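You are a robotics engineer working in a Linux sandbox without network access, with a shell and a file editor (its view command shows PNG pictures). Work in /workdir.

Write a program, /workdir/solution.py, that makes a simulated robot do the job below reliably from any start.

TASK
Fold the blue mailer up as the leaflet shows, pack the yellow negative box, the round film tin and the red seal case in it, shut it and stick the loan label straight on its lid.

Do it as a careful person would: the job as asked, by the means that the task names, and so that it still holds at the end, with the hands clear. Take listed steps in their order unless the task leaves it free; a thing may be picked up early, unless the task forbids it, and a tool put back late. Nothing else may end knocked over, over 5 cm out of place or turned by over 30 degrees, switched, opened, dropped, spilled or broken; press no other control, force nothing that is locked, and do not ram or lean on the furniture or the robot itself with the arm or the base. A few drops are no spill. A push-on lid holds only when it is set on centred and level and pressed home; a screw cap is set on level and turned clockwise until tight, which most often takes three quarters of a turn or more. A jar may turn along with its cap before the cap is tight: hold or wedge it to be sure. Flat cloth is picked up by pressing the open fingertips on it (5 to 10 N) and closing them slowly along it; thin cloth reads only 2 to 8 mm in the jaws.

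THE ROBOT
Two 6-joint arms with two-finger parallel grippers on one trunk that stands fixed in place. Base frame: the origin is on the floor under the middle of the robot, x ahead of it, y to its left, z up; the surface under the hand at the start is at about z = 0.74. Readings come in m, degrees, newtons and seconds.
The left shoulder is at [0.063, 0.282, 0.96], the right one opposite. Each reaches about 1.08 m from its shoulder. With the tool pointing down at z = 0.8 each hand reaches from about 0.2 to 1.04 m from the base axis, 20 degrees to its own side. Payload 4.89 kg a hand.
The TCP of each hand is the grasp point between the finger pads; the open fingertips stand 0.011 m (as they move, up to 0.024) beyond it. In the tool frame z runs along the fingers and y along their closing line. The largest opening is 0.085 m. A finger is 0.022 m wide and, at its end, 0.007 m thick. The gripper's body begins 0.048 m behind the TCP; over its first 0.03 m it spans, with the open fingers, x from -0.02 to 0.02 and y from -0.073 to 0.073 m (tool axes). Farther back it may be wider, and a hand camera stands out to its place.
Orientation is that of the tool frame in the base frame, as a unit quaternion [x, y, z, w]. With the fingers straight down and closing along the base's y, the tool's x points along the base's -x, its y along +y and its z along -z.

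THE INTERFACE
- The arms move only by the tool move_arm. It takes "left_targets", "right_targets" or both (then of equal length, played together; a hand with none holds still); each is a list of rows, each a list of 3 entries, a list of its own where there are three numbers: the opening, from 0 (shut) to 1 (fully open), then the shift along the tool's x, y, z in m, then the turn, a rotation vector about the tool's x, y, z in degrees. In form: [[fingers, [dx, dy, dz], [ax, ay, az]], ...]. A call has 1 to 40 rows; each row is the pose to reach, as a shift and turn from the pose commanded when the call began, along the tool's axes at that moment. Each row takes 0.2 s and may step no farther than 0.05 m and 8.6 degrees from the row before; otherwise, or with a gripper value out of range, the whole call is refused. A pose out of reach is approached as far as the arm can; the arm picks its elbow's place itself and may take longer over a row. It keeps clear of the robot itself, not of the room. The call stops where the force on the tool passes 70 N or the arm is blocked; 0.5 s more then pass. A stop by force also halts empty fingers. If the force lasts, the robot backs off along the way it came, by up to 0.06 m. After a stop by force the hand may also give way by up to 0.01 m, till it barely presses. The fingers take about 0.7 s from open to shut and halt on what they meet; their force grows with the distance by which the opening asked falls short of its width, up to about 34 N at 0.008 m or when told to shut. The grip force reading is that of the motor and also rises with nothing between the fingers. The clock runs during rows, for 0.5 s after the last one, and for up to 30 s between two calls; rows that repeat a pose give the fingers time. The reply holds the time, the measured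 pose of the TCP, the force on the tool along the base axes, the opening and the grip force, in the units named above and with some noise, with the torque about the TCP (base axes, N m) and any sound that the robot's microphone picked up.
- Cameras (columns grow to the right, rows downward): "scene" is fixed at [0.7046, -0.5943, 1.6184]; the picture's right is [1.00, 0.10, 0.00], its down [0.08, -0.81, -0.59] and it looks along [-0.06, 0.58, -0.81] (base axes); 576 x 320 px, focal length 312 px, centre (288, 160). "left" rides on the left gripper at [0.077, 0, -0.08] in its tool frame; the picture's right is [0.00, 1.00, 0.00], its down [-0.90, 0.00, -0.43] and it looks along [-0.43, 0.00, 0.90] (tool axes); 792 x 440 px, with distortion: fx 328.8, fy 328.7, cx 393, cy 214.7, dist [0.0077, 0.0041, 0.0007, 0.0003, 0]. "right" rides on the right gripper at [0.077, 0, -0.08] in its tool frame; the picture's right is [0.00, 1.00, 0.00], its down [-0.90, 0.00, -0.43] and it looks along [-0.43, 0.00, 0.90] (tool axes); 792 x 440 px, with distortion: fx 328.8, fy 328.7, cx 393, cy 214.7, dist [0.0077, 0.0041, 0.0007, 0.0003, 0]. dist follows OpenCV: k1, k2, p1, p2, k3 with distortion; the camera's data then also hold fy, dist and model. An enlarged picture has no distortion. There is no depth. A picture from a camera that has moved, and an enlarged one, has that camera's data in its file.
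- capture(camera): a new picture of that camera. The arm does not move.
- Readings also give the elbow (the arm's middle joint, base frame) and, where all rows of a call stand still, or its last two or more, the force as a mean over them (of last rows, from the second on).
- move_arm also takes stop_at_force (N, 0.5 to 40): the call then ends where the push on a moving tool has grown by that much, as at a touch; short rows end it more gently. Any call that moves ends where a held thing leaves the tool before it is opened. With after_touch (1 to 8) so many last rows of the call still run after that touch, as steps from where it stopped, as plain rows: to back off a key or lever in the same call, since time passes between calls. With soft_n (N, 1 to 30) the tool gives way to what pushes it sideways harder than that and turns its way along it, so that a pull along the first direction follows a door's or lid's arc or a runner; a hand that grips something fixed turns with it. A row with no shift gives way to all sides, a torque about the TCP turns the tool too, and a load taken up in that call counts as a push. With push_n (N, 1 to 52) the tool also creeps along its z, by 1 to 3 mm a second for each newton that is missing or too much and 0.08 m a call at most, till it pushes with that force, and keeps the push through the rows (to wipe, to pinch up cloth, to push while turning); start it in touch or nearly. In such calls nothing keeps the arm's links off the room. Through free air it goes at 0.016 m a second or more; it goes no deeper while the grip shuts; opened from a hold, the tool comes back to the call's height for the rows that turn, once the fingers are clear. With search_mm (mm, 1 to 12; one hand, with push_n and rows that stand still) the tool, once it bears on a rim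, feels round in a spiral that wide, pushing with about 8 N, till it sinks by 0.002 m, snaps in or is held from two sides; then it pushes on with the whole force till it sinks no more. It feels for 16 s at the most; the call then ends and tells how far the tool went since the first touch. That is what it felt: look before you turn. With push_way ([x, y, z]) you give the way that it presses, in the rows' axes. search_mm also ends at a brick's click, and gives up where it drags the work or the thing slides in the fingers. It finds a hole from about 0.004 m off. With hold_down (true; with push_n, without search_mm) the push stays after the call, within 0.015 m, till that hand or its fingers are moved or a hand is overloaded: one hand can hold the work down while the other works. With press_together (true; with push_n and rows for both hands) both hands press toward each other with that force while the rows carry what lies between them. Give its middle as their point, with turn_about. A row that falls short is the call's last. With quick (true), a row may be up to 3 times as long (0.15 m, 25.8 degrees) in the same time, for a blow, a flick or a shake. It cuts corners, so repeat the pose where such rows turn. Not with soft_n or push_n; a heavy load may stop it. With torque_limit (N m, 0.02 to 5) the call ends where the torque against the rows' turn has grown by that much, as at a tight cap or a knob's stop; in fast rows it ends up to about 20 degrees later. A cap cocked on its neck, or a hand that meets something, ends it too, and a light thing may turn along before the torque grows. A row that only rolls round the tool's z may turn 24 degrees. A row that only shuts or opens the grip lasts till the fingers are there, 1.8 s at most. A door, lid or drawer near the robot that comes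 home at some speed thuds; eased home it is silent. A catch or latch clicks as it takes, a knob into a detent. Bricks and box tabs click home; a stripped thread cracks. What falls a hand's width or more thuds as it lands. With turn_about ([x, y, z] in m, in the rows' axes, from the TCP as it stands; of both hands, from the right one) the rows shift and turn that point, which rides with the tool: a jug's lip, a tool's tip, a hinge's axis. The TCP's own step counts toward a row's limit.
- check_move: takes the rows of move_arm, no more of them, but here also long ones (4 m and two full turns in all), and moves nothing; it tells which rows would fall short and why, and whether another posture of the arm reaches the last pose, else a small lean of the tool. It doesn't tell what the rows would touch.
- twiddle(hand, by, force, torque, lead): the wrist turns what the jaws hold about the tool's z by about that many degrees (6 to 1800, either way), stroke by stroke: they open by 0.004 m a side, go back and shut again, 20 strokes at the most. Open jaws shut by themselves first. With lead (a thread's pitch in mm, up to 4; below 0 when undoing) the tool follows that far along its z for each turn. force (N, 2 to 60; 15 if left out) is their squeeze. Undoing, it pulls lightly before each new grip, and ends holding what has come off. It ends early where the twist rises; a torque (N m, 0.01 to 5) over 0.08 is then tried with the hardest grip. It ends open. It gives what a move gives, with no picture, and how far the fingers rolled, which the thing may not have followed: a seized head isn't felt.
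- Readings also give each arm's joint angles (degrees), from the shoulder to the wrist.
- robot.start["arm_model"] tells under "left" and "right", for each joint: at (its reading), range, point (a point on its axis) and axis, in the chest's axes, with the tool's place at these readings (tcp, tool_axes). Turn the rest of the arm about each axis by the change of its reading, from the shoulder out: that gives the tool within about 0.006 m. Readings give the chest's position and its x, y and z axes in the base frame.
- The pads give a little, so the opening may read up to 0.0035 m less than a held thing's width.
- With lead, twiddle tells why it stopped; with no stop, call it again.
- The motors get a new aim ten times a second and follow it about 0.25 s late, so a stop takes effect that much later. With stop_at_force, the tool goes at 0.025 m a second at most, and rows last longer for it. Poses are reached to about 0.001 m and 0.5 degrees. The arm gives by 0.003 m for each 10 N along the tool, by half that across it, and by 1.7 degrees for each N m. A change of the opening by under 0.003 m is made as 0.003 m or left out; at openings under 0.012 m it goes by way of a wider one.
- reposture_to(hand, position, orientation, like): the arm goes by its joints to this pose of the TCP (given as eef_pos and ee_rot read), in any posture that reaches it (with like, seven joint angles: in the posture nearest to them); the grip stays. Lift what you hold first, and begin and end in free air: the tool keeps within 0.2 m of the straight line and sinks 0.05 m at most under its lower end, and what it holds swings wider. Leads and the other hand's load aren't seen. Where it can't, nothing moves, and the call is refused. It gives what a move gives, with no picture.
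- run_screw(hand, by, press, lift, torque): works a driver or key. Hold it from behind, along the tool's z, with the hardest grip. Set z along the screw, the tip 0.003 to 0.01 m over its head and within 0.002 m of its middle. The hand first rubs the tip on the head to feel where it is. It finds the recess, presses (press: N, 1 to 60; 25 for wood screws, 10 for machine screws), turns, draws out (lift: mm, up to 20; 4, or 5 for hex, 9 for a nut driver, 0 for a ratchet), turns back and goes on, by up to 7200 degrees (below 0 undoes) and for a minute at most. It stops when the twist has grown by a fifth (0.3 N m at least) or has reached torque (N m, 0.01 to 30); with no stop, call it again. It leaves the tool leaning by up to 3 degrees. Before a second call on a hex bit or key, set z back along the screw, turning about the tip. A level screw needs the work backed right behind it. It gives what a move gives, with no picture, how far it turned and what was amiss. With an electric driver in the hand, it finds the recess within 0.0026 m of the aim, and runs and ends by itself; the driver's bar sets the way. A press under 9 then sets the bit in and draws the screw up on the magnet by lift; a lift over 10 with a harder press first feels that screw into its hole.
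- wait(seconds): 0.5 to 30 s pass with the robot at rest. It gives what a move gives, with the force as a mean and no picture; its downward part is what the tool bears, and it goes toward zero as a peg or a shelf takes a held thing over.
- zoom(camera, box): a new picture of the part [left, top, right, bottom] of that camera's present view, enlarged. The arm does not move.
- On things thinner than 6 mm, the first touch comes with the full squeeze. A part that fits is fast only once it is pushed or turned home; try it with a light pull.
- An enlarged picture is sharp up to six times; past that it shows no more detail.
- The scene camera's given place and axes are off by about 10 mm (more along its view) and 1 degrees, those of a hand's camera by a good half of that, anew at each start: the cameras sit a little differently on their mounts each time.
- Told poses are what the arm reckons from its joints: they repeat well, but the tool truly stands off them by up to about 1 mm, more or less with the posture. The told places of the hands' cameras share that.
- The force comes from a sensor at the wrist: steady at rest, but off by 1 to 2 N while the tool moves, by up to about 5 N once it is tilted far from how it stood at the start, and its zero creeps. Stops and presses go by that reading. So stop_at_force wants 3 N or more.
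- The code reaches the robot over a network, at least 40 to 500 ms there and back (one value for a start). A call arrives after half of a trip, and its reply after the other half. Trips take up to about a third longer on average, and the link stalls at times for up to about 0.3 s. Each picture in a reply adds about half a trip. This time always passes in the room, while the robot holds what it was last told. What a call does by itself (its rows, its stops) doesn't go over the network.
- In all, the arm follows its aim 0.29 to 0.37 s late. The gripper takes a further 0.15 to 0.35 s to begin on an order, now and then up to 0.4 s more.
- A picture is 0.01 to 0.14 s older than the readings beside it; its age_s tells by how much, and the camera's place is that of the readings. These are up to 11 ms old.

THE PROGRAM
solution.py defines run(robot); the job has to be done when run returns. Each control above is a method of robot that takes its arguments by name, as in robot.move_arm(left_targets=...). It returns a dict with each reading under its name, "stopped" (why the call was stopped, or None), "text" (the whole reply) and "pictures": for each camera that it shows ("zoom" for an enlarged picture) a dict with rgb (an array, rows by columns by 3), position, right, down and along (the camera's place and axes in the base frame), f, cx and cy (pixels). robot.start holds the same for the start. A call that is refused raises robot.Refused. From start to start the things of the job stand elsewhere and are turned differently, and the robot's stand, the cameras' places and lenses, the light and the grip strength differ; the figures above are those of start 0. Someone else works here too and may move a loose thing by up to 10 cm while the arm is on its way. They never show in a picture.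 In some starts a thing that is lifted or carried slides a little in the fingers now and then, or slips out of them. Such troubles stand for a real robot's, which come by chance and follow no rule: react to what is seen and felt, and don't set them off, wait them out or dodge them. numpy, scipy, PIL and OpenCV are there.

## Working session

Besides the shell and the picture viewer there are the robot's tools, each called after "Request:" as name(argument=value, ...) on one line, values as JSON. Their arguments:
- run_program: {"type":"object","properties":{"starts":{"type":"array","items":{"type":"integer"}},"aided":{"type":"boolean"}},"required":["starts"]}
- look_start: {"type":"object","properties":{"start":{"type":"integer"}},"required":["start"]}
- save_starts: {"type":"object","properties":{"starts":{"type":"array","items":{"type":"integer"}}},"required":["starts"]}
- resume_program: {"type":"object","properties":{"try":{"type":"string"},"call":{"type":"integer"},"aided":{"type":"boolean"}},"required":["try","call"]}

Start 0 reads:
clock: 0.0
left_eef_pos: [0.6222, 0.2975, 1.0567]
left_ee_rot: [0.0, 1.0, 0.0, 0.001]
left_wrist_force: [0.0, 0.0, 0.0]
left_moment: [0.0, 0.0, 0.0]
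left_width: 0.0853
left_grasp_force: 0.0
left_joint angles: [-1.2, 10.2, 0.0, 91.5, 101.8, 90.0, -1.2]
left_elbow: [0.1359, 0.4148, 1.3782]
right_eef_pos: [0.6085, -0.1303, 1.0273]
right_ee_rot: [0.001, 1.0, 0.0, 0.0]
right_wrist_force: [0.0, 0.0, 0.0]
right_moment: [0.0, 0.0, 0.0]
right_width: 0.0853
right_grasp_force: 0.0
right_joint angles: [15.4, 17.3, 0.0, 87.0, 104.2, 90.0, 15.4]
right_elbow: [0.1801, -0.3801, 1.366]
chest position: [-0.0001, -0.0001, 0.9599]
chest axes: [[1.0, -0.0002, 0.0], [0.0002, 1.0, 0.0], [0.0, 0.0, 1.0]]
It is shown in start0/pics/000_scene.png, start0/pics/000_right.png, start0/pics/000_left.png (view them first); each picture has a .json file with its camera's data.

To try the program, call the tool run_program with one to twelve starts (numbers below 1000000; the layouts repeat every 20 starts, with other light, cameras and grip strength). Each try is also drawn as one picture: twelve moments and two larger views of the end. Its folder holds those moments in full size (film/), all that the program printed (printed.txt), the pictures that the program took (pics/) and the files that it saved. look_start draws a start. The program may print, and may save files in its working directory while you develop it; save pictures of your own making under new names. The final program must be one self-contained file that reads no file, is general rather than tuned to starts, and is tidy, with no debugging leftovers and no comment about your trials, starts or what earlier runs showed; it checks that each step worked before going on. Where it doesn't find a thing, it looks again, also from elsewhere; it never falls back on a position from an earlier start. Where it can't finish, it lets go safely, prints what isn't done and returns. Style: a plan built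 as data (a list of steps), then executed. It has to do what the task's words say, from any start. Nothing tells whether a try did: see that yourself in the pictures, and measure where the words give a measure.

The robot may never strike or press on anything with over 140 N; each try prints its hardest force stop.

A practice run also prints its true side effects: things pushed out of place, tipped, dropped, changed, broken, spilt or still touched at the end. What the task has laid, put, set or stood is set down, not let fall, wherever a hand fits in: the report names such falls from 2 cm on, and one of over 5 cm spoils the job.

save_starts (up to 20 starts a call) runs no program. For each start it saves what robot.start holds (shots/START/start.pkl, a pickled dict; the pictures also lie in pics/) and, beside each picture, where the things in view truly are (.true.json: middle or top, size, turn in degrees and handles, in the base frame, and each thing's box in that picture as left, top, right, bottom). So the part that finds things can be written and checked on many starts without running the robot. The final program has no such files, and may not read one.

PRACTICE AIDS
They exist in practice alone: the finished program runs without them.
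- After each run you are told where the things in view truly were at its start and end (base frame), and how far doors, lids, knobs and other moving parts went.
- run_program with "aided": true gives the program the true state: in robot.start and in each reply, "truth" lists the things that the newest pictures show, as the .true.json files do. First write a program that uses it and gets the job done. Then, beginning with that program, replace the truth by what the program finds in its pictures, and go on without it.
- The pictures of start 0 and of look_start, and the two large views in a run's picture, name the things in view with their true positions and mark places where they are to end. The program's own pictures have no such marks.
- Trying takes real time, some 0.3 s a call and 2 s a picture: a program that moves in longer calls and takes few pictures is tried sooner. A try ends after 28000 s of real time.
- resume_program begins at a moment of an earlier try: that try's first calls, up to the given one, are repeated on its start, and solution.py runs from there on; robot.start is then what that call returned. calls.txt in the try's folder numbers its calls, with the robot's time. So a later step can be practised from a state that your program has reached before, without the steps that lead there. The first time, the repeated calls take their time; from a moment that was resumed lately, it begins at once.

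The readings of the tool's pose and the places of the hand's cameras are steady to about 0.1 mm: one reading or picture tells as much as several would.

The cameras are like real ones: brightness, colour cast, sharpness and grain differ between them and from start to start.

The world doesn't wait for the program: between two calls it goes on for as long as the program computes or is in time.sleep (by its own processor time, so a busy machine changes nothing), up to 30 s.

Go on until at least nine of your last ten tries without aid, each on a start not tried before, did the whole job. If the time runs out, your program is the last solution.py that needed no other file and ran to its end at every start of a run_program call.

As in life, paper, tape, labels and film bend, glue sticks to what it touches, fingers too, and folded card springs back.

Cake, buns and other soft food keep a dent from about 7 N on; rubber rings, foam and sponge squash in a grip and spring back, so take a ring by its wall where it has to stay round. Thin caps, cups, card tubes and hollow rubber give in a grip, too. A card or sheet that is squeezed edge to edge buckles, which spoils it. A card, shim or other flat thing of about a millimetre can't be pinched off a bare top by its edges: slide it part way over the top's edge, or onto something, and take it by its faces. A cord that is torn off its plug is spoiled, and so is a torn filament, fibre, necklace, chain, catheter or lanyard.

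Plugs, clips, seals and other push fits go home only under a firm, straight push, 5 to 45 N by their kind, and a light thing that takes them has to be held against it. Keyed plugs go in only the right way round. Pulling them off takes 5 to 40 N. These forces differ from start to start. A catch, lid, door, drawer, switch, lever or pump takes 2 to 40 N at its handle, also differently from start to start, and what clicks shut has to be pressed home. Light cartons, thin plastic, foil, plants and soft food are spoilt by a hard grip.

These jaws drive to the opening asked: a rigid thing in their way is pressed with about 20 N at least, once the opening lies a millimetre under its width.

```bash
cd /workdir; ls -laR . | head -100; nproc; free -g; python3 -c "import sys; print(sys.version)"; python3 -c "import cv2, scipy, numpy; print(cv2.__version__, scipy.__version__, numpy.__version__)"
```

```text
.:
total 16
drwxr-xr-x  4 agent agent 4096 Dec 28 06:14 .
drwxr-xr-x 22 root  root  4096 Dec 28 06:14 ..
drwxr-xr-x  2 agent agent 4096 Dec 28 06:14 pics
drwxr-xr-x  3 agent agent 4096 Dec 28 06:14 start0

./pics:
total 8
drwxr-xr-x 2 agent agent 4096 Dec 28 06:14 .
drwxr-xr-x 4 agent agent 4096 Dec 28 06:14 ..

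./start0:
total 12
drwxr-xr-x 3 agent agent 4096 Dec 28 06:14 .
drwxr-xr-x 4 agent agent 4096 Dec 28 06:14 ..
drwxr-xr-x 2 agent agent 4096 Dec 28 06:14 pics

./start0/pics:
total 1284
drwxr-xr-x 2 agent agent   4096 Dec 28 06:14 .
drwxr-xr-x 3 agent agent   4096 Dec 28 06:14 ..
-rw-r--r-- 1 agent agent    274 Jan  1  1970 000_left.json
-rw-r--r-- 1 agent agent 530944 Jan  1  1970 000_left.png
-rw-r--r-- 1 agent agent    274 Jan  1  1970 000_right.json
-rw-r--r-- 1 agent agent 447791 Jan  1  1970 000_right.png
-rw-r--r-- 1 agent agent    198 Jan  1  1970 000_scene.json
-rw-r--r-- 1 agent agent 310909 Jan  1  1970 000_scene.png
2
               total        used        free      shared  buff/cache   available
Mem:               3           0           3           0           0           3
Swap:              0           0           0
3.13.15 (main, Aug  5 2026, 12:25:43) [GCC 15.3.0]
4.12.0 1.16.1 2.3.5
```

View /workdir/start0/pics/000_scene.png

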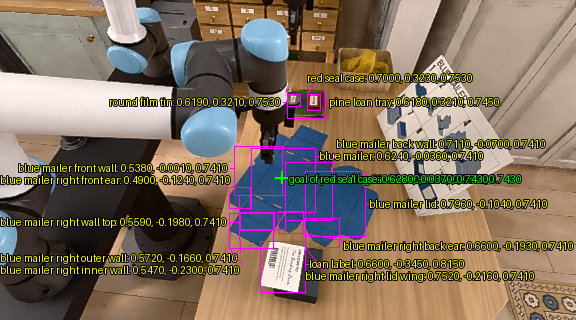

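View /workdir/start0/pics/000_right.png

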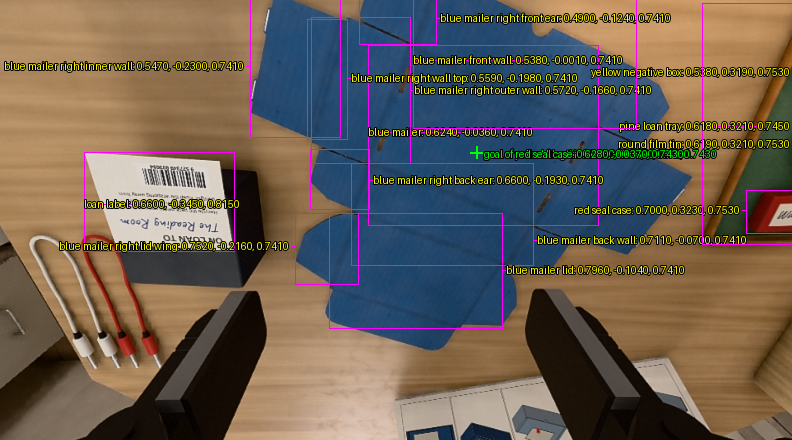

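View /workdir/start0/pics/000_left.png

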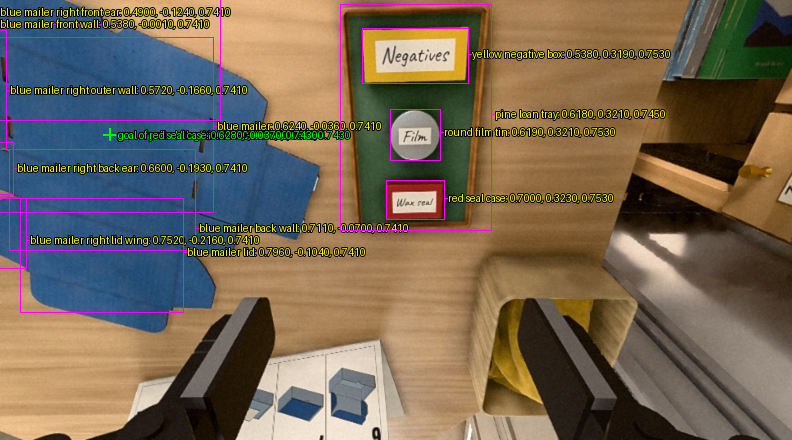

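Request:
save_starts(starts=[0,1,2,3,4,5,6,7,8,9,10,11,12,13,14,15,16,17,18,19])

```text
shots/0: start.pkl, pics/000_scene.true.json, pics/000_right.true.json, pics/000_left.true.json
shots/1: start.pkl, pics/000_scene.true.json, pics/000_right.true.json, pics/000_left.true.json
shots/2: start.pkl, pics/000_scene.true.json, pics/000_right.true.json, pics/000_left.true.json
shots/3: start.pkl, pics/000_scene.true.json, pics/000_right.true.json, pics/000_left.true.json
shots/4: start.pkl, pics/000_scene.true.json, pics/000_right.true.json, pics/000_left.true.json
shots/5: start.pkl, pics/000_scene.true.json, pics/000_right.true.json, pics/000_left.true.json
shots/6: start.pkl, pics/000_scene.true.json, pics/000_right.true.json, pics/000_left.true.json
shots/7: start.pkl, pics/000_scene.true.json, pics/000_right.true.json, pics/000_left.true.json
shots/8: start.pkl, pics/000_scene.true.json, pics/000_right.true.json, pics/000_left.true.json
shots/9: start.pkl, pics/000_scene.true.json, pics/000_right.true.json, pics/000_left.true.json
shots/10: start.pkl, pics/000_scene.true.json, pics/000_right.true.json, pics/000_left.true.json
shots/11: start.pkl, pics/000_scene.true.json, pics/000_right.true.json, pics/000_left.true.json
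shots/12: start.pkl, pics/000_scene.true.json, pics/000_right.true.json, pics/000_left.true.json
shots/13: start.pkl, pics/000_scene.true.json, pics/000_right.true.json, pics/000_left.true.json
shots/14: start.pkl, pics/000_scene.true.json, pics/000_right.true.json, pics/000_left.true.json
shots/15: start.pkl, pics/000_scene.true.json, pics/000_right.true.json, pics/000_left.true.json
shots/16: start.pkl, pics/000_scene.true.json, pics/000_right.true.json, pics/000_left.true.json
shots/17: start.pkl, pics/000_scene.true.json, pics/000_right.true.json, pics/000_left.true.json
shots/18: start.pkl, pics/000_scene.true.json, pics/000_right.true.json, pics/000_left.true.json
shots/19: start.pkl, pics/000_scene.true.json, pics/000_right.true.json, pics/000_left.true.json
```

```bash
cd /workdir; cat start0/pics/*.json; echo; ls shots shots/0 shots/0/pics
```

```text
{"position": [0.5458, 0.2976, 1.1376], "right": [0.0011, 1.0, -0.0013], "down": [0.9025, -0.0003, 0.4306], "along": [0.4306, -0.0016, -0.9025], "f": 328.8, "cx": 393.0, "cy": 214.7, "fy": 328.7, "dist": [0.0077, 0.0041, 0.0007, 0.0003, 0], "model": "radial", "age_s": 0.042}{"position": [0.5314, -0.1304, 1.1075], "right": [0.0017, 1.0, -0.001], "down": [0.9029, -0.0011, 0.4297], "along": [0.4297, -0.0016, -0.9029], "f": 328.8, "cx": 393.0, "cy": 214.7, "fy": 328.7, "dist": [0.0077, 0.0041, 0.0007, 0.0003, 0], "model": "radial", "age_s": 0.031}{"position": [0.7046, -0.5943, 1.6184], "right": [0.9953, 0.0966, 0.0], "down": [0.0783, -0.8066, -0.5859], "along": [-0.0566, 0.5832, -0.8104], "f": 312.0, "cx": 288.0, "cy": 160.0, "age_s": 0.045}
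shots:
0
1
10
11
12
13
14
15
16
17
18
19
2
3
4
5
6
7
8
9

shots/0:
pics
start.pkl

shots/0/pics:
000_left.json
000_left.png
000_left.true.json
000_right.json
000_right.png
000_right.true.json
000_scene.json
000_scene.png
000_scene.true.json
```

```bash
cd /workdir; python3 - <<'E'
import json,pickle
for c in ['scene','right','left']:
    d=json.load(open(f'shots/0/pics/000_{c}.true.json'))
    print(c, type(d))
    if isinstance(d,list):
        for x in d: print(x)
    else:
        for k,v in d.items():
            if isinstance(v,list):
                print(k)
                for x in v: print('  ',x)
            else: print(k,v)
s=pickle.load(open('shots/0/start.pkl','rb'))
for k,v in s.items():
    if k=='pictures':
        for c,p in v.items(): print(c,{a:(b.shape if a=='rgb' else b) for a,b in p.items()})
    else: print(k,v)
E
```

```text
scene <class 'dict'>
time_s 0.0
things
   {'name': 'blue mailer', 'centre': [0.624, -0.036, 0.741], 'size': [0.216, 0.123, 0.003], 'yaw': -112.0, 'tilt': 0, 'foot_top_z': [0.74, 0.743], 'box': [251, 148, 315, 212]}
   {'name': 'yellow negative box', 'centre': [0.538, 0.319, 0.753], 'size': [0.105, 0.048, 0.017], 'yaw': 92.0, 'tilt': 0, 'foot_top_z': [0.745, 0.762]}
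   {'name': 'blue mailer inside', 'top': [0.628, -0.037, 0.743], 'size': [0.172, 0.096], 'yaw': -112.0}
   {'name': 'round film tin', 'centre': [0.619, 0.321, 0.753], 'size': [0.056, 0.056, 0.017], 'yaw': 92.0, 'tilt': 0, 'foot_top_z': [0.745, 0.762], 'box': [287, 94, 300, 106]}
   {'name': 'red seal case', 'centre': [0.7, 0.323, 0.753], 'size': [0.07, 0.046, 0.016], 'yaw': 92.0, 'tilt': 0, 'foot_top_z': [0.745, 0.761], 'box': [307, 94, 320, 110]}
   {'name': 'loan label', 'centre': [0.66, -0.345, 0.815], 'size': [0.114, 0.092, 0.0], 'yaw': -94.0, 'tilt': 0, 'foot_top_z': [0.814, 0.816], 'box': [260, 241, 305, 292]}
   {'name': 'blue mailer right outer wall', 'centre': [0.572, -0.166, 0.741], 'moves': 'turns', 'axis': [-0.93, 0.37, 0.0], 'pivot': [0.584, -0.136, 0.741], 'now': 0.0, 'shut_open': [90.0, 0.0], 'box': [239, 195, 285, 229]}
   {'name': 'blue mailer right back ear', 'centre': [0.66, -0.193, 0.741], 'handles': [[0.648, -0.212, 0.741]], 'moves': 'turns', 'axis': [-0.93, 0.37, 0.0], 'pivot': [0.672, -0.168, 0.741], 'now': 0.0, 'shut_open': [90.0, 0.0], 'box': [278, 211, 303, 233]}
   {'name': 'blue mailer right wall top', 'centre': [0.559, -0.198, 0.741], 'moves': 'turns', 'axis': [-0.93, 0.37, 0.0], 'pivot': [0.561, -0.195, 0.741], 'now': 0.0, 'shut_open': [90.0, 0.0], 'box': [240, 212, 274, 230]}
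   {'name': 'blue mailer right inner wall', 'centre': [0.547, -0.23, 0.741], 'handles': [[0.538, -0.251, 0.741]], 'moves': 'turns', 'axis': [-0.93, 0.37, 0.0], 'pivot': [0.558, -0.201, 0.741], 'now': 0.0, 'shut_open': [90.0, 0.0], 'box': [229, 213, 273, 248]}
   {'name': 'blue mailer back wall', 'centre': [0.711, -0.07, 0.741], 'moves': 'turns', 'axis': [-0.37, -0.93, 0.0], 'pivot': [0.681, -0.058, 0.741], 'now': -0.0, 'shut_open': [90.0, 0.0], 'box': [285, 162, 332, 220]}
   {'name': 'blue mailer right front ear', 'centre': [0.49, -0.124, 0.741], 'handles': [[0.485, -0.146, 0.741]], 'moves': 'turns', 'axis': [-0.93, 0.37, 0.0], 'pivot': [0.498, -0.098, 0.741], 'now': -0.0, 'shut_open': [90.0, 0.0], 'box': [229, 187, 250, 208]}
   {'name': 'pine loan tray', 'centre': [0.618, 0.321, 0.745], 'size': [0.15, 0.25, 0.011], 'yaw': 92.0, 'tilt': 0, 'foot_top_z': [0.74, 0.751], 'box': [287, 89, 325, 118]}
   {'name': 'blue mailer front wall', 'centre': [0.538, -0.001, 0.741], 'moves': 'turns', 'axis': [0.37, 0.93, 0.0], 'pivot': [0.567, -0.013, 0.741], 'now': 0.0, 'shut_open': [90.0, 0.0], 'box': [234, 146, 282, 195]}
   {'name': 'blue mailer right lid wing', 'centre': [0.752, -0.216, 0.741], 'handles': [[0.755, -0.242, 0.741]], 'moves': 'turns', 'axis': [-0.93, 0.37, 0.0], 'pivot': [0.758, -0.194, 0.741], 'now': 0.0, 'shut_open': [90.0, 0.0], 'box': [305, 218, 339, 247]}
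   {'name': 'blue mailer lid', 'centre': [0.796, -0.104, 0.741], 'moves': 'turns', 'axis': [-0.37, -0.93, 0.0], 'pivot': [0.74, -0.082, 0.741], 'now': 0.0, 'shut_open': [90.0, 0.0], 'box': [305, 171, 365, 236]}
right <class 'dict'>
time_s 0.0
things
   {'name': 'blue mailer', 'centre': [0.624, -0.036, 0.741], 'size': [0.216, 0.123, 0.003], 'yaw': -112.0, 'tilt': 0, 'foot_top_z': [0.74, 0.743], 'box': [368, 45, 598, 225]}
   {'name': 'yellow negative box', 'centre': [0.538, 0.319, 0.753], 'size': [0.105, 0.048, 0.017], 'yaw': 92.0, 'tilt': 0, 'foot_top_z': [0.745, 0.762], 'box': [799, 64, 808, 83]}
   {'name': 'blue mailer inside', 'top': [0.628, -0.037, 0.743], 'size': [0.172, 0.096], 'yaw': -112.0}
   {'name': 'round film tin', 'centre': [0.619, 0.321, 0.753], 'size': [0.056, 0.056, 0.017], 'yaw': 92.0, 'tilt': 0, 'foot_top_z': [0.745, 0.762], 'box': [793, 126, 807, 164]}
   {'name': 'red seal case', 'centre': [0.7, 0.323, 0.753], 'size': [0.07, 0.046, 0.016], 'yaw': 92.0, 'tilt': 0, 'foot_top_z': [0.745, 0.761], 'box': [746, 190, 807, 233]}
   {'name': 'loan label', 'centre': [0.66, -0.345, 0.815], 'size': [0.114, 0.092, 0.0], 'yaw': -94.0, 'tilt': 0, 'foot_top_z': [0.814, 0.816], 'box': [84, 152, 234, 251]}
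   {'name': 'blue mailer right outer wall', 'centre': [0.572, -0.166, 0.741], 'moves': 'turns', 'axis': [-0.93, 0.37, 0.0], 'pivot': [0.584, -0.136, 0.741], 'now': 0.0, 'shut_open': [90.0, 0.0], 'box': [311, 17, 410, 163]}
   {'name': 'blue mailer right back ear', 'centre': [0.66, -0.193, 0.741], 'handles': [[0.648, -0.212, 0.741]], 'moves': 'turns', 'axis': [-0.93, 0.37, 0.0], 'pivot': [0.672, -0.168, 0.741], 'now': 0.0, 'shut_open': [90.0, 0.0], 'box': [310, 149, 369, 209]}
   {'name': 'blue mailer right wall top', 'centre': [0.559, -0.198, 0.741], 'moves': 'turns', 'axis': [-0.93, 0.37, 0.0], 'pivot': [0.561, -0.195, 0.741], 'now': 0.0, 'shut_open': [90.0, 0.0], 'box': [307, 19, 347, 139]}
   {'name': 'blue mailer right inner wall', 'centre': [0.547, -0.23, 0.741], 'handles': [[0.538, -0.251, 0.741]], 'moves': 'turns', 'axis': [-0.93, 0.37, 0.0], 'pivot': [0.558, -0.201, 0.741], 'now': 0.0, 'shut_open': [90.0, 0.0], 'box': [250, -7, 340, 137]}
   {'name': 'blue mailer back wall', 'centre': [0.711, -0.07, 0.741], 'moves': 'turns', 'axis': [-0.37, -0.93, 0.0], 'pivot': [0.681, -0.058, 0.741], 'now': -0.0, 'shut_open': [90.0, 0.0], 'box': [351, 163, 533, 265]}
   {'name': 'blue mailer right front ear', 'centre': [0.49, -0.124, 0.741], 'handles': [[0.485, -0.146, 0.741]], 'moves': 'turns', 'axis': [-0.93, 0.37, 0.0], 'pivot': [0.498, -0.098, 0.741], 'now': -0.0, 'shut_open': [90.0, 0.0], 'box': [359, -11, 436, 44]}
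   {'name': 'pine loan tray', 'centre': [0.618, 0.321, 0.745], 'size': [0.15, 0.25, 0.011], 'yaw': 92.0, 'tilt': 0, 'foot_top_z': [0.74, 0.751], 'box': [702, 3, 810, 244]}
   {'name': 'blue mailer front wall', 'centre': [0.538, -0.001, 0.741], 'moves': 'turns', 'axis': [0.37, 0.93, 0.0], 'pivot': [0.567, -0.013, 0.741], 'now': 0.0, 'shut_open': [90.0, 0.0], 'box': [413, -13, 636, 128]}
   {'name': 'blue mailer right lid wing', 'centre': [0.752, -0.216, 0.741], 'handles': [[0.755, -0.242, 0.741]], 'moves': 'turns', 'axis': [-0.93, 0.37, 0.0], 'pivot': [0.758, -0.194, 0.741], 'now': 0.0, 'shut_open': [90.0, 0.0], 'box': [295, 213, 358, 284]}
   {'name': 'blue mailer lid', 'centre': [0.796, -0.104, 0.741], 'moves': 'turns', 'axis': [-0.37, -0.93, 0.0], 'pivot': [0.74, -0.082, 0.741], 'now': 0.0, 'shut_open': [90.0, 0.0], 'box': [329, 213, 502, 328]}
left <class 'dict'>
time_s 0.0
things
   {'name': 'blue mailer', 'centre': [0.624, -0.036, 0.741], 'size': [0.216, 0.123, 0.003], 'yaw': -112.0, 'tilt': 0, 'foot_top_z': [0.74, 0.743], 'box': [-6, 37, 213, 212]}
   {'name': 'yellow negative box', 'centre': [0.538, 0.319, 0.753], 'size': [0.105, 0.048, 0.017], 'yaw': 92.0, 'tilt': 0, 'foot_top_z': [0.745, 0.762], 'box': [362, 28, 468, 83]}
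   {'name': 'blue mailer inside', 'top': [0.628, -0.037, 0.743], 'size': [0.172, 0.096], 'yaw': -112.0}
   {'name': 'round film tin', 'centre': [0.619, 0.321, 0.753], 'size': [0.056, 0.056, 0.017], 'yaw': 92.0, 'tilt': 0, 'foot_top_z': [0.745, 0.762], 'box': [390, 109, 440, 160]}
   {'name': 'red seal case', 'centre': [0.7, 0.323, 0.753], 'size': [0.07, 0.046, 0.016], 'yaw': 92.0, 'tilt': 0, 'foot_top_z': [0.745, 0.761], 'box': [386, 180, 444, 219]}
   {'name': 'loan label', 'centre': [0.66, -0.345, 0.815], 'size': [0.114, 0.092, 0.0], 'yaw': -94.0, 'tilt': 0, 'foot_top_z': [0.814, 0.816]}
   {'name': 'blue mailer right outer wall', 'centre': [0.572, -0.166, 0.741], 'moves': 'turns', 'axis': [-0.93, 0.37, 0.0], 'pivot': [0.584, -0.136, 0.741], 'now': 0.0, 'shut_open': [90.0, 0.0], 'box': [-22, 30, 6, 149]}
   {'name': 'blue mailer right back ear', 'centre': [0.66, -0.193, 0.741], 'handles': [[0.648, -0.212, 0.741]], 'moves': 'turns', 'axis': [-0.93, 0.37, 0.0], 'pivot': [0.672, -0.168, 0.741], 'now': 0.0, 'shut_open': [90.0, 0.0], 'box': [-20, 142, 13, 194]}
   {'name': 'blue mailer right wall top', 'centre': [0.559, -0.198, 0.741], 'moves': 'turns', 'axis': [-0.93, 0.37, 0.0], 'pivot': [0.561, -0.195, 0.741], 'now': 0.0, 'shut_open': [90.0, 0.0]}
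   {'name': 'blue mailer right inner wall', 'centre': [0.547, -0.23, 0.741], 'handles': [[0.538, -0.251, 0.741]], 'moves': 'turns', 'axis': [-0.93, 0.37, 0.0], 'pivot': [0.558, -0.201, 0.741], 'now': 0.0, 'shut_open': [90.0, 0.0]}
   {'name': 'blue mailer back wall', 'centre': [0.711, -0.07, 0.741], 'moves': 'turns', 'axis': [-0.37, -0.93, 0.0], 'pivot': [0.681, -0.058, 0.741], 'now': -0.0, 'shut_open': [90.0, 0.0], 'box': [9, 149, 195, 250]}
   {'name': 'blue mailer right front ear', 'centre': [0.49, -0.124, 0.741], 'handles': [[0.485, -0.146, 0.741]], 'moves': 'turns', 'axis': [-0.93, 0.37, 0.0], 'pivot': [0.498, -0.098, 0.741], 'now': -0.0, 'shut_open': [90.0, 0.0], 'box': [-23, -17, -2, 36]}
   {'name': 'pine loan tray', 'centre': [0.618, 0.321, 0.745], 'size': [0.15, 0.25, 0.011], 'yaw': 92.0, 'tilt': 0, 'foot_top_z': [0.74, 0.751], 'box': [340, 4, 491, 230]}
   {'name': 'blue mailer front wall', 'centre': [0.538, -0.001, 0.741], 'moves': 'turns', 'axis': [0.37, 0.93, 0.0], 'pivot': [0.567, -0.013, 0.741], 'now': 0.0, 'shut_open': [90.0, 0.0], 'box': [-9, -16, 220, 120]}
   {'name': 'blue mailer right lid wing', 'centre': [0.752, -0.216, 0.741], 'handles': [[0.755, -0.242, 0.741]], 'moves': 'turns', 'axis': [-0.93, 0.37, 0.0], 'pivot': [0.758, -0.194, 0.741], 'now': 0.0, 'shut_open': [90.0, 0.0], 'box': [-20, 198, 26, 268]}
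   {'name': 'blue mailer lid', 'centre': [0.796, -0.104, 0.741], 'moves': 'turns', 'axis': [-0.37, -0.93, 0.0], 'pivot': [0.74, -0.082, 0.741], 'now': 0.0, 'shut_open': [90.0, 0.0], 'box': [20, 198, 183, 312]}
stopped None
text clock: 0.0
left_eef_pos: [0.6222, 0.2975, 1.0567]
left_ee_rot: [0.0, 1.0, 0.0, 0.001]
left_wrist_force: [0.0, 0.0, 0.0]
left_moment: [0.0, 0.0, 0.0]
left_width: 0.0853
left_grasp_force: 0.0
left_joint angles: [-1.2, 10.2, 0.0, 91.5, 101.8, 90.0, -1.2]
left_elbow: [0.1359, 0.4148, 1.3782]
right_eef_pos: [0.6085, -0.1303, 1.0273]
right_ee_rot: [0.001, 1.0, 0.0, 0.0]
right_wrist_force: [0.0, 0.0, 0.0]
right_moment: [0.0, 0.0, 0.0]
right_width: 0.0853
right_grasp_force: 0.0
right_joint angles: [15.4, 17.3, 0.0, 87.0, 104.2, 90.0, 15.4]
right_elbow: [0.1801, -0.3801, 1.366]
chest position: [-0.0001, -0.0001, 0.9599]
chest axes: [[1.0, -0.0002, 0.0], [0.0002, 1.0, 0.0], [0.0, 0.0, 1.0]]
clock 0.0
left_eef_pos [0.6222, 0.2975, 1.0567]
left_ee_rot [0.0, 1.0, 0.0, 0.001]
left_wrist_force [0.0, 0.0, 0.0]
left_moment [0.0, 0.0, 0.0]
left_width 0.0853
left_grasp_force 0.0
left_joint angles [-1.2, 10.2, 0.0, 91.5, 101.8, 90.0, -1.2]
left_elbow [0.1359, 0.4148, 1.3782]
right_eef_pos [0.6085, -0.1303, 1.0273]
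right_ee_rot [0.001, 1.0, 0.0, 0.0]
right_wrist_force [0.0, 0.0, 0.0]
right_moment [0.0, 0.0, 0.0]
right_width 0.0853
right_grasp_force 0.0
right_joint angles [15.4, 17.3, 0.0, 87.0, 104.2, 90.0, 15.4]
right_elbow [0.1801, -0.3801, 1.366]
chest position [-0.0001, -0.0001, 0.9599]
chest axes [[1.0, -0.0002, 0.0], [0.0002, 1.0, 0.0], [0.0, 0.0, 1.0]]
scene {'position': array([ 0.7046, -0.5943,  1.6184]), 'right': array([0.9953, 0.0966, 0.    ]), 'down': array([ 0.0783, -0.8066, -0.5859]), 'along': array([-0.0566,  0.5832, -0.8104]), 'f': 312.0, 'cx': 288.0, 'cy': 160.0, 'age_s': 0.045, 'rgb': (320, 576, 3)}
right {'position': array([ 0.5314, -0.1304,  1.1075]), 'right': array([ 0.0017,  1.    , -0.001 ]), 'down': array([ 0.9029, -0.0011,  0.4297]), 'along': array([ 0.4297, -0.0016, -0.9029]), 'f': 328.8, 'cx': 393.0, 'cy': 214.7, 'fy': 328.7, 'dist': array([0.0077, 0.0041, 0.0007, 0.0003, 0.    ]), 'model': 'radial', 'age_s': 0.031, 'rgb': (440, 792, 3)}
left {'position': array([0.5458, 0.2976, 1.1376]), 'right': array([ 0.0011,  1.    , -0.0013]), 'down': array([ 9.025e-01, -3.000e-04,  4.306e-01]), 'along': array([ 0.4306, -0.0016, -0.9025]), 'f': 328.8, 'cx': 393.0, 'cy': 214.7, 'fy': 328.7, 'dist': array([0.0077, 0.0041, 0.0007, 0.0003, 0.    ]), 'model': 'radial', 'age_s': 0.042, 'rgb': (440, 792, 3)}
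arm_model {'left': {'at': [-1.2, 10.24, 0.0, 91.46, 101.76, 89.97, -1.23], 'range': [[-170.0, 170.0], [-95.0, 112.0], [0.0, 0.0], [2.0, 164.0], [-66.0, 273.0], [-170.0, 170.0], [-175.0, 175.0]], 'point': [[0.06, 0.42, 0.0], [0.0629, 0.282, 0.0], [0.0629, 0.282, 0.0], [0.1357, 0.4146, 0.4182], [0.5195, 0.4226, 0.3387], [0.5221, 0.2957, 0.3387], [0.6222, 0.2977, 0.2388]], 'axis': [[0.0, 0.0, -1.0], [-0.021, 0.9998, 0.0], [0.0, 0.0, 0.0], [-0.021, 0.9998, 0.0], [0.021, -0.9998, 0.0], [0.9998, 0.021, 0.0009], [-0.0009, 0.0005, 1.0]], 'slides': [False, False, False, False, False, False, False], 'tcp': [0.6223, 0.2976, 0.0967], 'tool_axes': [[-1.0, 0.0005, -0.0009], [0.0006, 1.0, -0.0005], [0.0009, -0.0005, -1.0]]}, 'right': {'at': [15.38, 17.25, 0.0, 87.0, 104.23, 90.01, 15.43], 'range': [[-170.0, 170.0], [-95.0, 112.0], [0.0, 0.0], [2.0, 164.0], [-66.0, 273.0], [-170.0, 170.0], [-175.0, 175.0]], 'point': [[0.06, -0.42, 0.0], [0.0234, -0.2869, 0.0], [0.0234, -0.2869, 0.0], [0.1797, -0.3798, 0.4059], [0.546, -0.2791, 0.3094], [0.5124, -0.1566, 0.3094], [0.6087, -0.1302, 0.2093]], 'axis': [[0.0, 0.0, 1.0], [-0.2651, 0.9642, 0.0], [0.0, 0.0, 0.0], [-0.2651, 0.9642, 0.0], [0.2651, -0.9642, 0.0], [-0.9642, -0.2651, 0.0004], [-0.0003, -0.0003, -1.0]], 'slides': [False, False, False, False, False, False, False], 'tcp': [0.6087, -0.1302, 0.0673], 'tool_axes': [[-1.0, 0.0009, 0.0003], [0.0009, 1.0, -0.0003], [-0.0003, -0.0003, -1.0]]}}
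```

```bash
cd /workdir; mkdir -p dev view; python3 - <<'E'
import cv2,numpy as np
for part in range(2):
    ims=[cv2.imread(f'shots/{i}/pics/000_scene.png') for i in range(part*10,part*10+10)]
    for i,im in enumerate(ims): cv2.putText(im,str(part*10+i),(5,25),0,0.9,(0,255,255),2)
    ims+= [np.zeros_like(ims[0])]*2
    cv2.imwrite(f'view/scenes{part}.png',np.vstack([np.hstack(ims[r*3:r*3+3]) for r in range(4)]))
E
```

```text
(no output)
```

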